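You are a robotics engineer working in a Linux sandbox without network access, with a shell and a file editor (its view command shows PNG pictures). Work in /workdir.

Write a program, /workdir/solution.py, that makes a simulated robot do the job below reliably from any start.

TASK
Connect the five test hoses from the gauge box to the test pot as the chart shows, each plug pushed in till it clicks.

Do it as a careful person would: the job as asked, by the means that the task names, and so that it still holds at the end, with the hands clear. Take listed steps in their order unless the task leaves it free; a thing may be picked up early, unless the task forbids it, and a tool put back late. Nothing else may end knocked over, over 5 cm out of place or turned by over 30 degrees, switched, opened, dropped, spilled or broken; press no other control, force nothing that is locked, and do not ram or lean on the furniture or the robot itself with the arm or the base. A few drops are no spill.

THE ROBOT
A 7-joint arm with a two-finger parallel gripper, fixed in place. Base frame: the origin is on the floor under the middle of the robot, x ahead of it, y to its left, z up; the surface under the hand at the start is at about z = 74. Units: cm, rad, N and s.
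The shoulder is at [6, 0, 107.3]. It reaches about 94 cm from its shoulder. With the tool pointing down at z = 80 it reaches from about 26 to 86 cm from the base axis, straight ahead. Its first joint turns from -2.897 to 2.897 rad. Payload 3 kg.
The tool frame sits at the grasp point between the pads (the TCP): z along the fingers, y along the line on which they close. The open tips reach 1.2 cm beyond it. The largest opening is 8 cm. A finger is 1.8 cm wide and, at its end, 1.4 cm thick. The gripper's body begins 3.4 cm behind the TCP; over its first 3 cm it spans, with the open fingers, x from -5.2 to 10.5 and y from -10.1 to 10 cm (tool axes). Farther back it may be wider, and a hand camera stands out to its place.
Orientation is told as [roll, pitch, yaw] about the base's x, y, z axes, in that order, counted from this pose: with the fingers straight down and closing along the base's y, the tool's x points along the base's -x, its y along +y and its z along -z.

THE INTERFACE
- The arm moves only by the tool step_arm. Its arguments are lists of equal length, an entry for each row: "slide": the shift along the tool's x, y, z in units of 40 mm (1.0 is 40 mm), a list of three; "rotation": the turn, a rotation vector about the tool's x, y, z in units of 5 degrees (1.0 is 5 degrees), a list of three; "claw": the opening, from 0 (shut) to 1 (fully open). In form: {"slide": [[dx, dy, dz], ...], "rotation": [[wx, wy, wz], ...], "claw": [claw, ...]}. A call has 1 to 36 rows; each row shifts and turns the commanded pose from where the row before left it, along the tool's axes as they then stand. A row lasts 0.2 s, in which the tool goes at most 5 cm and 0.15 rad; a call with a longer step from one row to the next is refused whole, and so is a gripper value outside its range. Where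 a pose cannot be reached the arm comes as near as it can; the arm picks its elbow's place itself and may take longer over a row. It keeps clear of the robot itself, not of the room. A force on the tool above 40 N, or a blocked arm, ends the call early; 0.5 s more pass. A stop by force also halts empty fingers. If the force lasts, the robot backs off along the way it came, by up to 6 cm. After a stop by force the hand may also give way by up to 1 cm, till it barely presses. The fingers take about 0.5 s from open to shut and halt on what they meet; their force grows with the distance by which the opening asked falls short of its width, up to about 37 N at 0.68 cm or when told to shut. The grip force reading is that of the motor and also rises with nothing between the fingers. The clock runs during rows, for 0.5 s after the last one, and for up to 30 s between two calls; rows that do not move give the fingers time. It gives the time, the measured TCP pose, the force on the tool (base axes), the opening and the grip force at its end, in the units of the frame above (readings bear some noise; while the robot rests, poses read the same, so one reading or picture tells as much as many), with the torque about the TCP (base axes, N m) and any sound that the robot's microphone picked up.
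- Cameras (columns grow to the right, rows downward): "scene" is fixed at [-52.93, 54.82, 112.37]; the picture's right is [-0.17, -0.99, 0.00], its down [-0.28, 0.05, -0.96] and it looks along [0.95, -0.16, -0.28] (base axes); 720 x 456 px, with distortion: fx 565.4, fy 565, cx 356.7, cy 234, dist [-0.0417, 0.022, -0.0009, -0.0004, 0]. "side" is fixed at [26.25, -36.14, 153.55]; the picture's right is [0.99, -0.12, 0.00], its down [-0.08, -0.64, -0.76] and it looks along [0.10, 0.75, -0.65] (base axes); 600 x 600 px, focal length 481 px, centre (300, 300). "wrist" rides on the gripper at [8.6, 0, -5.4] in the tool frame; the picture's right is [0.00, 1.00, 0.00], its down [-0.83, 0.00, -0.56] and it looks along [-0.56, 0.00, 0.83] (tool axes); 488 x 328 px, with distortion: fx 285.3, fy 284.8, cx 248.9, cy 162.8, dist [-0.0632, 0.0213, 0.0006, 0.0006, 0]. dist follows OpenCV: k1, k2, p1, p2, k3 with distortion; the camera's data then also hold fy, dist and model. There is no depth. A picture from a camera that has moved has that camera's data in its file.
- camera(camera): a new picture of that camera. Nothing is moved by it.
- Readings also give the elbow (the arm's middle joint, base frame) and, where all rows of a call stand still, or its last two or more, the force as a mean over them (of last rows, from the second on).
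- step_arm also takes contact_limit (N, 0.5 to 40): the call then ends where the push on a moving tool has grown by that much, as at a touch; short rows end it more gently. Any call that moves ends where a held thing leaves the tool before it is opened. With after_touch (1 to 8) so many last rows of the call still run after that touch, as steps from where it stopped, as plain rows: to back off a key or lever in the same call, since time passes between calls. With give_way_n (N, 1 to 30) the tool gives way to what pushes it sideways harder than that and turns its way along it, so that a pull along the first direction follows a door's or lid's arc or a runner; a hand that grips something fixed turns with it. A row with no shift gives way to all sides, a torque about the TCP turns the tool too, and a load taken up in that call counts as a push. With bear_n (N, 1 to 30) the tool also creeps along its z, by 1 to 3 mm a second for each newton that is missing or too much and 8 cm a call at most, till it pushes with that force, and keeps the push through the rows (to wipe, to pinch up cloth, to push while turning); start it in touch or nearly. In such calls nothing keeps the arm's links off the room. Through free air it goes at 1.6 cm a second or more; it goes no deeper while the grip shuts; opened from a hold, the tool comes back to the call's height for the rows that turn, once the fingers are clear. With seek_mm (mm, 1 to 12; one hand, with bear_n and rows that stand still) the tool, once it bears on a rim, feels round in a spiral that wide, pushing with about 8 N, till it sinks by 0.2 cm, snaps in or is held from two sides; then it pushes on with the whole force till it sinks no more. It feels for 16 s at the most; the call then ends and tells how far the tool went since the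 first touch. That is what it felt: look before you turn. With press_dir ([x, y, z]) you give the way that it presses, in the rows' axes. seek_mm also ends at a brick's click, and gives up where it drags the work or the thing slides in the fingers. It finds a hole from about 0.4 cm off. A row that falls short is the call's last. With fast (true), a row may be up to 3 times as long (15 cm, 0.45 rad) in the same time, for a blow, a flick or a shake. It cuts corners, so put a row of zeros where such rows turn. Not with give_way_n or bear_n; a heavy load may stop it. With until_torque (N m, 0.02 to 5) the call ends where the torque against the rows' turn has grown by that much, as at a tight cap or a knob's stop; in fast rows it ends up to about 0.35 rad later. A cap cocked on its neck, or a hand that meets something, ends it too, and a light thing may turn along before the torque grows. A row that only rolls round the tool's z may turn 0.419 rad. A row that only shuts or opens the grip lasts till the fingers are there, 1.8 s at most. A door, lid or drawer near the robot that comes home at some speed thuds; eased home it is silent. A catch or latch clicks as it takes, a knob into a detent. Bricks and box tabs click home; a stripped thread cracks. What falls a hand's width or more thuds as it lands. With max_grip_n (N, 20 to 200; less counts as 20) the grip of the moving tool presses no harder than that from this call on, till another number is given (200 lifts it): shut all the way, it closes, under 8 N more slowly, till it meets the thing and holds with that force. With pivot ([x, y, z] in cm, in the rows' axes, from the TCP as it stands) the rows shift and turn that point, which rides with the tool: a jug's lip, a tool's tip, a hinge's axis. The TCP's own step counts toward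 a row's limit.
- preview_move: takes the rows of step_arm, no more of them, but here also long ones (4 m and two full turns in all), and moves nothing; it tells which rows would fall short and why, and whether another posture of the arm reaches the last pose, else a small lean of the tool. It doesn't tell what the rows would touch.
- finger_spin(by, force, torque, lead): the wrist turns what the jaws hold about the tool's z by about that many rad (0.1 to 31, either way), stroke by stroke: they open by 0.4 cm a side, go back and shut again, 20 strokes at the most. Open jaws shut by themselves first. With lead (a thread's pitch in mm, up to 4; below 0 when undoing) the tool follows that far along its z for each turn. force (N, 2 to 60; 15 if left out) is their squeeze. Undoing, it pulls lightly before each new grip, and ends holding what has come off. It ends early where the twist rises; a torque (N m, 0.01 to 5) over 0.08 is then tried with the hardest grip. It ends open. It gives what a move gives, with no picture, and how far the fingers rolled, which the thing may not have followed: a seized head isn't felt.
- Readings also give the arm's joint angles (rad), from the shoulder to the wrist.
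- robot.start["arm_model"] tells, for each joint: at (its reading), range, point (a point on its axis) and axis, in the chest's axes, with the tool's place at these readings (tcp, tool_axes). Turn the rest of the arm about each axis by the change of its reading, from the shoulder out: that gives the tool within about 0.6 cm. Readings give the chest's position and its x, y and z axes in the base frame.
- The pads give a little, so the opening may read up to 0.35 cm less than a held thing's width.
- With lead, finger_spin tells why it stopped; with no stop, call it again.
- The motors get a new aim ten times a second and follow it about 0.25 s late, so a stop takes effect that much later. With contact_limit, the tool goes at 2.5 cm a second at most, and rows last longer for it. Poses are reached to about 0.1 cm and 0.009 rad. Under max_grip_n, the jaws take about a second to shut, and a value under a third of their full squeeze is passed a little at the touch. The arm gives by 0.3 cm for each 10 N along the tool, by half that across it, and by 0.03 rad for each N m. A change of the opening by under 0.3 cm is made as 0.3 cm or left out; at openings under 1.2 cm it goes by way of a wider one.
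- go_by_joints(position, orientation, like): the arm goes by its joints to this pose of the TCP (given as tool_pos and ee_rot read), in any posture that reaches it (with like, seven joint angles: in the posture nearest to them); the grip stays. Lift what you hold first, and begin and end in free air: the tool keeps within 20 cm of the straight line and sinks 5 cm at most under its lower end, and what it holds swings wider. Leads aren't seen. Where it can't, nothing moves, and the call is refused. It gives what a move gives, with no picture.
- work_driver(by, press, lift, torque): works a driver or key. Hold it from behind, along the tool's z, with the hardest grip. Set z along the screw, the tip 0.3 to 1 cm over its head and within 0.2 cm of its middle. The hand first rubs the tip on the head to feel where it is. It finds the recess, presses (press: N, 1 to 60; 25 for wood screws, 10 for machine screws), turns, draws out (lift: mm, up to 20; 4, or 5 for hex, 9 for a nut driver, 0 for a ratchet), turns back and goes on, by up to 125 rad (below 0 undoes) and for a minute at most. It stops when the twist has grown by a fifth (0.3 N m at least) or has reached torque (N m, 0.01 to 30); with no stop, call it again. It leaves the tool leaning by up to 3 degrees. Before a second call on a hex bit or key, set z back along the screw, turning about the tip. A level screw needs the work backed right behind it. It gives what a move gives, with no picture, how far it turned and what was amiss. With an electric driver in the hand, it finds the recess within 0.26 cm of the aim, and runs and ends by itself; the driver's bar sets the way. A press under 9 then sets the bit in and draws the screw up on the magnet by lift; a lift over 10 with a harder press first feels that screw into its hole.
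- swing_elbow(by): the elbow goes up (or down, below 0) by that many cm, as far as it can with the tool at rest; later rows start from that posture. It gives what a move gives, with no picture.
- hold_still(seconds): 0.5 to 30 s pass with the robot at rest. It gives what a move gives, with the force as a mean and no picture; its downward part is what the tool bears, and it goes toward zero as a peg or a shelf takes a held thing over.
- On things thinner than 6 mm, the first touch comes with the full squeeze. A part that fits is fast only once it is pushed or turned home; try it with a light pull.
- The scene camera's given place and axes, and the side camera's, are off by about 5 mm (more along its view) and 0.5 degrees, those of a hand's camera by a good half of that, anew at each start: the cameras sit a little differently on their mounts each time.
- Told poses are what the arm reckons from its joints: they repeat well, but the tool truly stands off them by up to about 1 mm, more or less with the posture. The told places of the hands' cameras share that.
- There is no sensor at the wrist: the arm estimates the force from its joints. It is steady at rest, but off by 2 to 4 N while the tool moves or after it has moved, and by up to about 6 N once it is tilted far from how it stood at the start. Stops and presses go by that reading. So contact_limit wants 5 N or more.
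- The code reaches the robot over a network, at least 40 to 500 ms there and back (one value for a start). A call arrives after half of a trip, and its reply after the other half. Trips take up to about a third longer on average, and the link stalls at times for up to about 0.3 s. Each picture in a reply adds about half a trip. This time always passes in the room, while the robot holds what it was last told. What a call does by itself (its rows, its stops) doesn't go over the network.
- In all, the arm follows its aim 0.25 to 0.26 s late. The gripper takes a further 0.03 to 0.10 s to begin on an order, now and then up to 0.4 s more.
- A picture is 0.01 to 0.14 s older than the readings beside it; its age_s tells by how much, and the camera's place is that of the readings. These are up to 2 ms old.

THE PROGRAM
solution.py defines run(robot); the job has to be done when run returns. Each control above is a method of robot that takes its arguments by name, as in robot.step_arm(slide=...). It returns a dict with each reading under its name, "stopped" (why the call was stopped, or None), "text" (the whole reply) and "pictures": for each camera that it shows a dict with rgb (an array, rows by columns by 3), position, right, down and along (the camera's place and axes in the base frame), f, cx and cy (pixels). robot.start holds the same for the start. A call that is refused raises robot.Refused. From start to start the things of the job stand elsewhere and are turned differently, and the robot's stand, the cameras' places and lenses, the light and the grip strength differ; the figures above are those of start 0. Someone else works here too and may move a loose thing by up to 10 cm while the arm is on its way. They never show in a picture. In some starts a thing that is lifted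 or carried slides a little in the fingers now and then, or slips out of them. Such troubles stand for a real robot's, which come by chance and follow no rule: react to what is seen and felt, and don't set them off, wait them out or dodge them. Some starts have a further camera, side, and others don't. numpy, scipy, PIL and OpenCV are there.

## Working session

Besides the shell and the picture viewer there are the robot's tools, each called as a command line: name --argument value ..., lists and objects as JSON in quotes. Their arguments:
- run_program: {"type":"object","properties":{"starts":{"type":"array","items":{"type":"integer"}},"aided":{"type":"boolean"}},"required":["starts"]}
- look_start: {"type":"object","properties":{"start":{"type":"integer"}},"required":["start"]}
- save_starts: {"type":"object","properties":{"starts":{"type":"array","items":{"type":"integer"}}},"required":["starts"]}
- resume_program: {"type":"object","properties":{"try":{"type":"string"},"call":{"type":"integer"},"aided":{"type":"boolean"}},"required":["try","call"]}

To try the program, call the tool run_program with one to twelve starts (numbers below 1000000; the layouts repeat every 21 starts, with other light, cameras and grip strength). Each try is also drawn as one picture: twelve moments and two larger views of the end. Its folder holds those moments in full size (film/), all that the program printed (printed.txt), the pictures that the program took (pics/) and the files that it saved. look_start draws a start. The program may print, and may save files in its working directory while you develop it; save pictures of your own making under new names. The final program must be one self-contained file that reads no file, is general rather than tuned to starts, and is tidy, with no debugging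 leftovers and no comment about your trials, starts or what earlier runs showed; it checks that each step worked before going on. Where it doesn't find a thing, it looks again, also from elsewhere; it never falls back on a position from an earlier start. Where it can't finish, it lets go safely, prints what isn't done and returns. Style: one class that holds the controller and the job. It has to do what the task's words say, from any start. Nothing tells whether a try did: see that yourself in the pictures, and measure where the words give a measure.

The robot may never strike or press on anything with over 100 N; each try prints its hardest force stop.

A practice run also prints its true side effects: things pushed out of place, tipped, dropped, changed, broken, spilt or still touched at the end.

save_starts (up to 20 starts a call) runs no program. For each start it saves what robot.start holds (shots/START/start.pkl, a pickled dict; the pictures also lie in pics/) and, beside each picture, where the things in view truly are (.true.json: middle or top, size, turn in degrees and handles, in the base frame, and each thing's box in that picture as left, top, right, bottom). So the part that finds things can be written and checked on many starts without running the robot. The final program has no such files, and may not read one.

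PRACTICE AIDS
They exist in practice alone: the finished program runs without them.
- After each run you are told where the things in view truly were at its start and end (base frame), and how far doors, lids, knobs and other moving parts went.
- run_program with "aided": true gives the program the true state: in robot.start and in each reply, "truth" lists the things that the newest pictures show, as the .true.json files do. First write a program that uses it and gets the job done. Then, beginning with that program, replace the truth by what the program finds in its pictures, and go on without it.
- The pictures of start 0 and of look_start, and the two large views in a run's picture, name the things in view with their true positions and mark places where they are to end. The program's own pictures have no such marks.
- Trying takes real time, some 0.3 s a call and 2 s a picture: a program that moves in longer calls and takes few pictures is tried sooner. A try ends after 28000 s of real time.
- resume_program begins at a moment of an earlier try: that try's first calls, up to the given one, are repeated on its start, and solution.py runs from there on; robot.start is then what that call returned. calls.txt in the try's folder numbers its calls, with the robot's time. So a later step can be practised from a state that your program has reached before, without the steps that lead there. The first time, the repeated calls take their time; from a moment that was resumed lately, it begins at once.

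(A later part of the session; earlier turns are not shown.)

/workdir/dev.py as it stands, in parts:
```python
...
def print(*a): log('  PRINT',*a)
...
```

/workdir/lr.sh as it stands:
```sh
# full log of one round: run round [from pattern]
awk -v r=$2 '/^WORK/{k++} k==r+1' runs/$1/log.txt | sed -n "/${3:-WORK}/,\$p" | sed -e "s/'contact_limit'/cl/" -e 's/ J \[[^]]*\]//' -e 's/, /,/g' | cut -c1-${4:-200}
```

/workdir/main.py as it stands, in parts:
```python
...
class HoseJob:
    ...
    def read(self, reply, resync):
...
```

```bash
cd /workdir && sh lr.sh 024_start342 6 PLUG 200 | cut -c1-520 | grep -v "^    #.*n2 \|^    #.*n1 " | head -30; grep -h "  PUSH" runs/02[0-4]_start*/log.txt | wc -l; grep -h "  PUSH" runs/02[0-4]_start*/log.txt | grep -v '\*' | cut -c1-420; grep -h "  PUSH" runs/02[0-4]_start*/log.txt | grep '\*' | grep -c " S"
```

```text
  PLUG green at [-9.0,-28.0] z74.75 h-26 pitch 0 sc 0.87 
  TAKE at [-10.0,-28.0] z75.5 yaw -14 tilt 0.12 op 3.1 cost 1.0 lead 3.85 cl 0.02
    #209 t478.3 n7  [46.02,21.19,80.0] F [-0.4,-0.5,1.9] op 3.11  
    #210 t481.1 n10 {cl: 10} [46.03,21.19,75.52] F [-1.9,-1.4,1.5] op 3.11  
    #212 t497.1 n36 {cl: 11} [28.45,40.11,83.89] F [-1.2,-2.0,0.2] op 1.38  
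    #213 t505.8 n22 {cl: 11} [22.84,49.94,78.76] F [-2.2,-1.5,0.9] op 1.38  
    TO [-18.0,0.0]
    #214 t509.2 n14 {cl: 14} [23.91,50.91,78.91] F [-3.1,-1.3,0.1] op 1.38 stopped in row 13: the force on the tool changed by as much as was asked; the commanded pose now lies on the row's line,as fa
    #216 t527.6 n5 {'bear_n': 14,'seek_mm': 6} [23.76,51.1,79.53] F [-9.9,-2.6,-1.3] op 1.38  {'the tool went since the first touch': [-0.13,0.17,0.62]}
    #233 t548.3 n3  [24.07,51.03,78.45] F [-21.9,-19.0,1.8] op 1.38  
    #234 t549.7 n3  [24.01,51.0,79.12] F [-24.3,-18.9,1.4] op 1.38  
    #235 t551.1 n3  [24.19,51.06,78.19] F [-22.0,-18.1,2.3] op 1.39  
    #238 t554.9 n3  [23.99,51.18,78.4] F [-22.3,-20.1,2.6] op 1.39  
    #240 t557.5 n3  [24.33,51.01,77.88] F [-19.6,-13.6,1.1] op 1.39  
    #244 t563.4 n8  [24.51,50.93,77.98] F [-6.0,-1.7,0.0] op 1.4  
    #245 t566.2 n10 {cl: 28} [22.6,49.11,77.97] F [-1.6,0.3,-0.3] op 1.4  
  PUSH green gauge box -0.06/1 -0.20/-1 S-0.05/6 -0.04/15 -0.02/21 -0.02/25 -0.02/27r-2 -0.01/26r-5 -0.01/27r-7 0.01/27r-9 -0.01/25r-3 -0.01/24 -0.01/29 0.02/26r3 0.07/26r6 0.08/23r8 0.08/27r8 0.07/29
  PRINT Trying again: green hose: the plug didn't click home.
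    #246 t574.5 n20 {cl: 11} [20.12,34.68,81.88] F [-1.5,0.5,0.4] op 1.4  
    #247 t577.9 n13 {cl: 8} [20.08,34.67,75.82] F [-1.4,0.5,2.3] op 1.4  
    #249 t580.7 n4 {cl: 8} [20.08,34.62,78.26] F [-0.8,-0.3,-0.4] op 2.4  
    #251 t591.9 n31 {cl: 8} [20.17,34.59,100.98] F [-0.6,-0.4,-2.4] op 8.0  
    #252 t594.5 n9  [21.74,55.19,87.23] F [-2.4,0.0,1.2] op 8.0  
    #253 picture 62
   BOX gauge box 0.99/0.00 free [0,2,3] seated [1,4] pic 62
    #254 t598.5 n10  [42.38,36.85,87.15] F [-2.6,0.6,0.1] op 8.0  
    #255 picture 63
   BOX test pot 0.96/0.00 free [1,4] seated [0,2,3] pic 63
482
  PUSH red test pot -0.73/-0 -0.85/0 S-0.48/8 -0.49/13 -0.48/21 -0.43/22 -0.41/26 -0.30/26r-2 -0.28/24r-5 -0.23/28r-5 -0.17/29r-7 -0.10/26r-9 -0.08/25r-3 -0.08/24 -0.06/26 -0.03/25r3 -0.03/26r3 0.06/25r6 0.10/26r6 0.25/22r8 0.25/22r8 0.31/25r8 0.36/28r8 0.46/26r2 0.54/28r-6 0.84/16r6 0.88/20r6 0.92/23r6 0.93/25r6 1.08/24r-7 1.20/25r-7 1.79/10r7 1.80/16r7 1.81/21r7 1.83/25r7 1.82/6r7 -0.85/-2r7 side/up [-1.18, -2.54]
  PUSH yellow gauge box 0.24/11 0.30/15 0.39/19 0.40/20 0.42/22 0.47/24 0.51/27 0.67/26r-2 0.80/22r-5 0.86/24r-5 1.00/22r-5 1.05/24r-6 1.10/25r-7 1.14/24r-7 1.15/27r-7 1.26/27r-9 1.27/26r-3 1.26/25 1.23/21r3 1.24/25r3 1.27/25r6 1.34/28r6 1.39/25r8 1.46/22r2 1.46/25r2 1.64/21r-6 1.64/24r-6 1.70/26r-6 1.87/28r6 1.86/19r6 -0.09/-1r7 side/up [0.02, -0.61]
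  PUSH red gauge box -0.20/2 -0.30/1 S-0.11/8 -0.10/13 -0.10/19 -0.09/22 -0.09/25 -0.09/25r-2 -0.08/29r-2 -0.06/31r-5 -0.06/30r-7 -0.05/32r-9 -0.05/30r-3 -0.03/30 -0.02/29r3 0.02/28r6 0.08/26r8 0.03/24r2 0.04/29r2 0.02/31r-6 0.14/27r6 0.07/30r-7 0.21/25r7 0.14/26 0.13/28 0.14/29 0.08/28r-6 0.28/24r6 0.26/26r6 0.23/28 0.17/4 -2.46/-1 side/up [2.31, 0.63]
  PUSH green gauge box -0.06/1 -0.20/-1 S-0.05/6 -0.04/15 -0.02/21 -0.02/25 -0.02/27r-2 -0.01/26r-5 -0.01/27r-7 0.01/27r-9 -0.01/25r-3 -0.01/24 -0.01/29 0.02/26r3 0.07/26r6 0.08/23r8 0.08/27r8 0.07/29r2 0.03/32r-6 0.14/26r6 0.07/28r-7 0.24/26r7 0.16/26 0.17/26 0.18/27 0.16/30r-6 0.31/21r6 0.36/25r6 0.44/25r6 0.42/26 0.39/3 -2.24/-2 side/up [-0.48, -0.89]
37
```

```bash
cd /workdir && awk 'length>120{n++} length>130{m++} length>140{k++} END{print n,m,k}' main.py; python - <<'E'
import ast,re,collections
s=open('main.py').read(); t=ast.parse(s)
names=collections.Counter(re.findall(r'[A-Za-z_]\w*',s))
for n in ast.walk(t):
    if isinstance(n,(ast.FunctionDef,ast.ClassDef)) and names[n.name]<2: print('unused',n.name)
    if isinstance(n,ast.Assign):
        for g in n.targets:
            for x in ast.walk(g):
                if isinstance(x,ast.Name) and names[x.id]<2: print('unused',x.id)
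                if isinstance(x,ast.Attribute) and names[x.attr]<2: print('unused attr',x.attr)
    if isinstance(n,(ast.Import,ast.ImportFrom)):
        for a in n.names:
            if names[a.asname or a.name]<2: print('unused import',a.name)
print([n.name for n in ast.walk(t) if isinstance(n,ast.FunctionDef) and not ast.get_docstring(n)])
E
grep -n -i "start\b\|trial\|debug\|todo\|earlier\|open(" main.py | cut -c1-140 | head -30; awk 'length>120{print FILENAME":"FNR": "$0}' vis.py
```

```text
56 26 4
unused __init__
['heading', 'leftward', 'wrap', 'smooth_step', 'blur', 'rays', 'on_plane', 'sample', 'yellowness', 'largest_blot', 'contrast', 'shifted', 'raised', 'in_reach', 'grid_points', 'cheapest', 'run', 'errors', 'match', 'pose', 'likeness', '__init__', 'read', 'set_fingers', 'picture', 'look_at_table', 'spot', 'find_boxes', 'study_chart', 'prepare', 'open_ends', 'port', 'span', 'has_room', 'holds', 'check_hold', 'plug_in', 'grips_along', 'complete', 'run', 'drawback', 'orders', 'effort', 'held_back', 'depth', 'press', 'cost', 'cost', 'pose']
225:    start = np.r_[np.zeros(6), TABLE + PORT_HEIGHT, np.ravel([[*boxes[n].middle[:2], boxes[n].heading] for n in names])]
226:    best = least_squares(errors, start, x_scale="jac").x
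376:        trials = best + step * moves
377:        trials[:, 3:] = np.maximum(trials[:, 3:], 0)
378:        winner = (likeness(trials) @ PART_WEIGHTS).argmax()
379:        best, step = trials[winner], step if winner else step / 2
430:def flood_hose(shown, floor, start):
431:    """Points on a hose that shows on a floor grid of 0.25 cm, each with its heading and its distance along the hose from a start."""
434:    reached = (np.linalg.norm((floor - start)[..., :2], axis=2) < 3).astype(np.uint8)
551:        self.read(robot.start, resync=True)
705:        for picture in sorted(self.robot.start["pictures"].items(), reverse=True):
836:        start, goal = self.on_bench(plug.centre)[1], self.port_places(plug.colour)[name]
838:            return 0.03 * abs(start - goal)
840:        burial, crossed = self.burial(plug.colour, name, closes, other), (left - start) * (left - goal) < 0
846:        swept = crossed and any((left - start) * (left - end) < 0 for end in far_ends)
1022:        elif grip.start is None:
1136:        return self.grips_along(views, [Record(colour=plug.colour, width=HOSE_WIDTH, behind=behind, angle=angle, point=point, start=Non
1145:        for start in boots or floor[8:][largest_blot(shown[8:])][-1:]:
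1146:            flood = list(flood_hose(shown, floor, start))
1147:            last, _, end = max(flood, key=lambda part: part[2], default=(start, 0, 0))
1149:            parts = [Record(colour=colour, width=HOSE_WIDTH, behind=end - far + 5 * hangs, angle=angle, point=point, start=start,
1214:            return self.hoist(grip, self.on_bench(rough.start)[1], min(rough.slack - 6, 19))
1219:            strain = max(np.linalg.norm(place - rough.start) - rough.slack, 0)
vis.py:33: ROCKING = [(0, -0.04), (0, -0.08), (0, -0.12), (0, -0.16), (0, -0.06), (0, 0), (0, 0.05), (0, 0.1), (0, 0.14), (0, 0.04),
vis.py:91:         matrix=np.array([[picture["f"], 0, picture["cx"]], [0, picture.get("fy", picture["f"]), picture["cy"]], [0, 0, 1.0]]),
vis.py:171:                 best[name] = Record(middle=centres[2], heading=np.arctan2(inward[1], inward[0]), top=TOPS[name], score=score)
vis.py:234:     points = box.middle + (box.top - PORT_HEIGHT) * UP + inward[:, None, None] * heading(angle) + left[:, None] * leftward(angle)
vis.py:247:         return Record(score=scores.max(), turn=turn, heading=angle, middle=box.middle + inward * heading(angle) + left * leftward(angle))
vis.py:319:             cells = [np.dstack(np.meshgrid(np.linspace(*span, 48), row + np.linspace(-0.6, 0.45, 48))) for row in range(5)]
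vis.py:368:     moves = np.array([[1, 0, 0, 0, 0], [0, 1, 0, 0, 0], [0, 0, 1, 0, 0], [0, 0, 0, 1, 0], [0, 0, 0, 0, 1], [0, 0, 0, 1, 1.0]])
vis.py:382:     return Record(colour=colour, centre=centre, axis=axis, heading=wrap(best[2] / 2), parts=parts, score=parts @ PART_WEIGHTS)
vis.py:399:             found.append(max((fit_plug([view], colour, centres[best], turns[best] + flip, lift=False) for flip in (0, np.pi)),
vis.py:419:             seen = hose_likeness(views, plug.colour, point - ways[:, None] * (reach + np.linspace(0, 2.2, 12))[:, None]).mean(1)
vis.py:431:     """Points on a hose that shows on a floor grid of 0.25 cm, each with its heading and its distance along the hose from a start."""
vis.py:449:     shift, turn, lift = (a.ravel() for a in np.meshgrid(np.arange(-2, 2.1, 0.15), np.linspace(-0.5, 0.5, 9), np.arange(0.3, 3, 0.4)))
vis.py:455:                          for offset, weight in ((-0.55, -0.5), (-0.12, 0.5), (0.12, 0.5), (0.55, -0.5))) for view in views], axis=0)
vis.py:462:     pixels = project(view, np.concatenate([corners + share * (corners[:, None] - corners) for share in (0, 0.25, 0.5)]).reshape(-1, 3))
```

```bash
cd /workdir && cp main.py main_024.py && awk 'length>120{print FNR": "$0}' job.py
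```

```text
47:                  grid_points([-5.2], np.linspace(-4, 4, 7), [-5.2, -8]), grid_points([7.5, 9.5, 11.5], [-1.6, 0, 1.6], [-4.8]),
223:         return Record(middle=(gauge.middle + pot.middle) / 2, heading=gauge.heading + wrap(pot.heading - gauge.heading) / 2)
264:         views = {name: [self.look(box.middle, BOX_VIEW + 2 * abs(turn), 0.85, box.heading + turn) for turn in (0.5, 0, -0.5)]
267:             sightings = [(view, name, measure_rings(view, box, search)) for name, box in self.boxes.items() for view in views[name]]
325:         close = [(6, -36 * side, 24), (-12, -14 * side, 24), (-12, 14 * side, 24), (6, 36 * side, 24), (-22, 36 * side, 30), (-22, -36 * side, 30)]
334:             seen += [plug for colour in self.chart if self.open_ends(colour) for plug in find_plugs(views[-1], colour, self.strictness)]
355:         """How badly a hose that goes to a box hems in or covers a loose plug; closes tells if the hose is then complete."""
358:         hemmed_in = smooth_step(forward + 3 * abs(np.sin(plug.heading - self.bench.heading)), -8.5, -4.5) * (apart < 12 and forward < 3)
377:         twins = [self.on_bench(twin.centre)[1] for twin in self.loose if twin.colour == plug.colour and twin is not plug]
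380:         jostled = not closes and any(abs(gap) < 14 and abs(gap) - 1 < (left - goal) * np.sign(gap) < 21 for gap in np.array(twins) - goal)
406:         costs = orders(frozenset(range(len(plugs))), frozenset((colour, name) for colour in self.chart for name in self.open_ends(colour)))
415:         return make_pose(self.port(grip.colour, name) + (depth - grip.lead) * heading(angle) + grip.drop * UP, angle, grip.lean)
422:             grip = Record(colour=plug.colour, width=PLUG_WIDTH, lead=PLUG_NOSE - offset, drop=0.66 + 0.4 * lean, lean=lean)
443:         column = (pose[:3] + grid_points(xs, ys, [1.0]) @ tool_axes(*pose[3:]).T)[:, None] + np.outer(np.arange(lowest, 4, 0.4), UP)
444:         shown = [np.min([sample(view.maps[colour], project(view, column), outside=1.0) for view in views], axis=0) for colour in colours]
448:         """How much of other hoses and plugs lies under the fingers or between them; a grip that failed there counts too."""
453:         between = self.crowding(views, grip.pose, np.linspace(-0.6, 0.6, 4), np.linspace(-inner, inner, 13), others, grip.width - 0.3)
454:         noses = np.reshape([plug.centre + 2.5 * plug.axis - grip.pose[:3] for plug in self.loose], (-1, 3)) @ tool_axes(*grip.pose[3:])
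456:         misses = sum(np.linalg.norm(miss[:2] - grip.pose[:2]) < (1.5 if grip.width == PLUG_WIDTH else 2.5) for miss in self.misses)
479:         """Opens the fingers and lifts the hand clear. Should a hose hang on a finger, it gives slack and slips out sideways."""
500:             self.set_fingers(next((wide for wide in (8.0, 6.0, 4.0) if self.clearance([self.pose], wide) > 0.3), self.opening))
532:         """Takes a loose plug to the named box; into the open if none is named or if it can't be gripped well where it lies."""
649:                 pose = make_pose(np.r_[part.point[:2], max(part.point[2], lowest)], part.angle + flip + skew, tilt, roll)
651:                     grip = Record(**vars(part), pose=pose, opening=opening, flip=flip, lead=PLUG_NOSE + part.behind, drop=0.0)
664:         return [grip for part in parts for grip in self.grips_across(views, part, flips) if self.clearance([grip.pose], grip.opening) > 1]
668:         trace = max((trace_hose(views, plug, plug.heading + flip) for flip in (0, np.pi)), key=lambda trace: min(len(trace), 6))
669:         return self.grips_along(views, [Record(colour=plug.colour, width=HOSE_WIDTH, behind=behind, angle=angle, point=point, start=None)
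675:         floor = origin + np.dstack(np.broadcast_arrays(np.arange(EDGE + 1, -1, 0.25)[:, None], np.arange(-50, 50, 0.25), 0.5)) @ axes
677:         boots = [self.port(colour, name) - 5 * heading(box.heading) for name, box in self.boxes.items() if (colour, name) in self.seated]
682:             parts = [Record(colour=colour, width=HOSE_WIDTH, behind=end - far + 5 * hangs, angle=angle, point=point, start=start,
683:                             slack=far + 3 if boots else np.inf, hangs=hangs) for point, angle, far in flood if far >= 8 * len(boots)]
684:             return self.grips_along(views, [part for part in parts if part.behind >= 5], (np.pi,) if hangs else (0, np.pi))
701:         """A place for a plug in the open, not far from a point, within easy reach of its hose and safe from the table's edge."""
704:         twins = sorted((self.on_bench(plug.centre) for plug in self.loose if plug.colour == colour), key=lambda twin: np.linalg.norm(twin - here))[1:]
711:             burial = sum(self.burial(other, name, len(ends) == 1, laid) for other, ends in others.items() for name in ends)
714:             tangle = sum(max(6 - abs(place[1] - left), 0) + 2 * ((place[1] - left) * (here[1] - left) < 0) for _, left in twins)
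719:         return min((np.array([forward, np.clip(here[1] + shift, -38, 38)]) for forward in (-12, -15, -18) for shift in range(-15, 16, 3)), key=cost)
731:         ways = [self.line([raised(self.pose, goal[2]), np.r_[goal, grip.pose[3] + share * turn, 0.05, 0]], 1.0) for share in (1, 0.5, 0)]
755:         self.drag(grip, min((self.spot(forward, left, 3.0) for forward in range(-24, -9, 2) for left in range(-38, 39, 2)), key=cost), 0)
758:         """Lifts a hose that hangs off the table in an arc over the boxes, till its plug is up, and lays it down to one side."""
760:             poses = [make_pose(self.spot(forward, left + aside * np.sign(left), height), self.bench.heading, tilt) for tilt in np.arange(0.1, 0.9, 0.1)]
783:                       if other.colour != plug.colour and self.burial(plug.colour, name, closes, other) > self.detour(other)]
```

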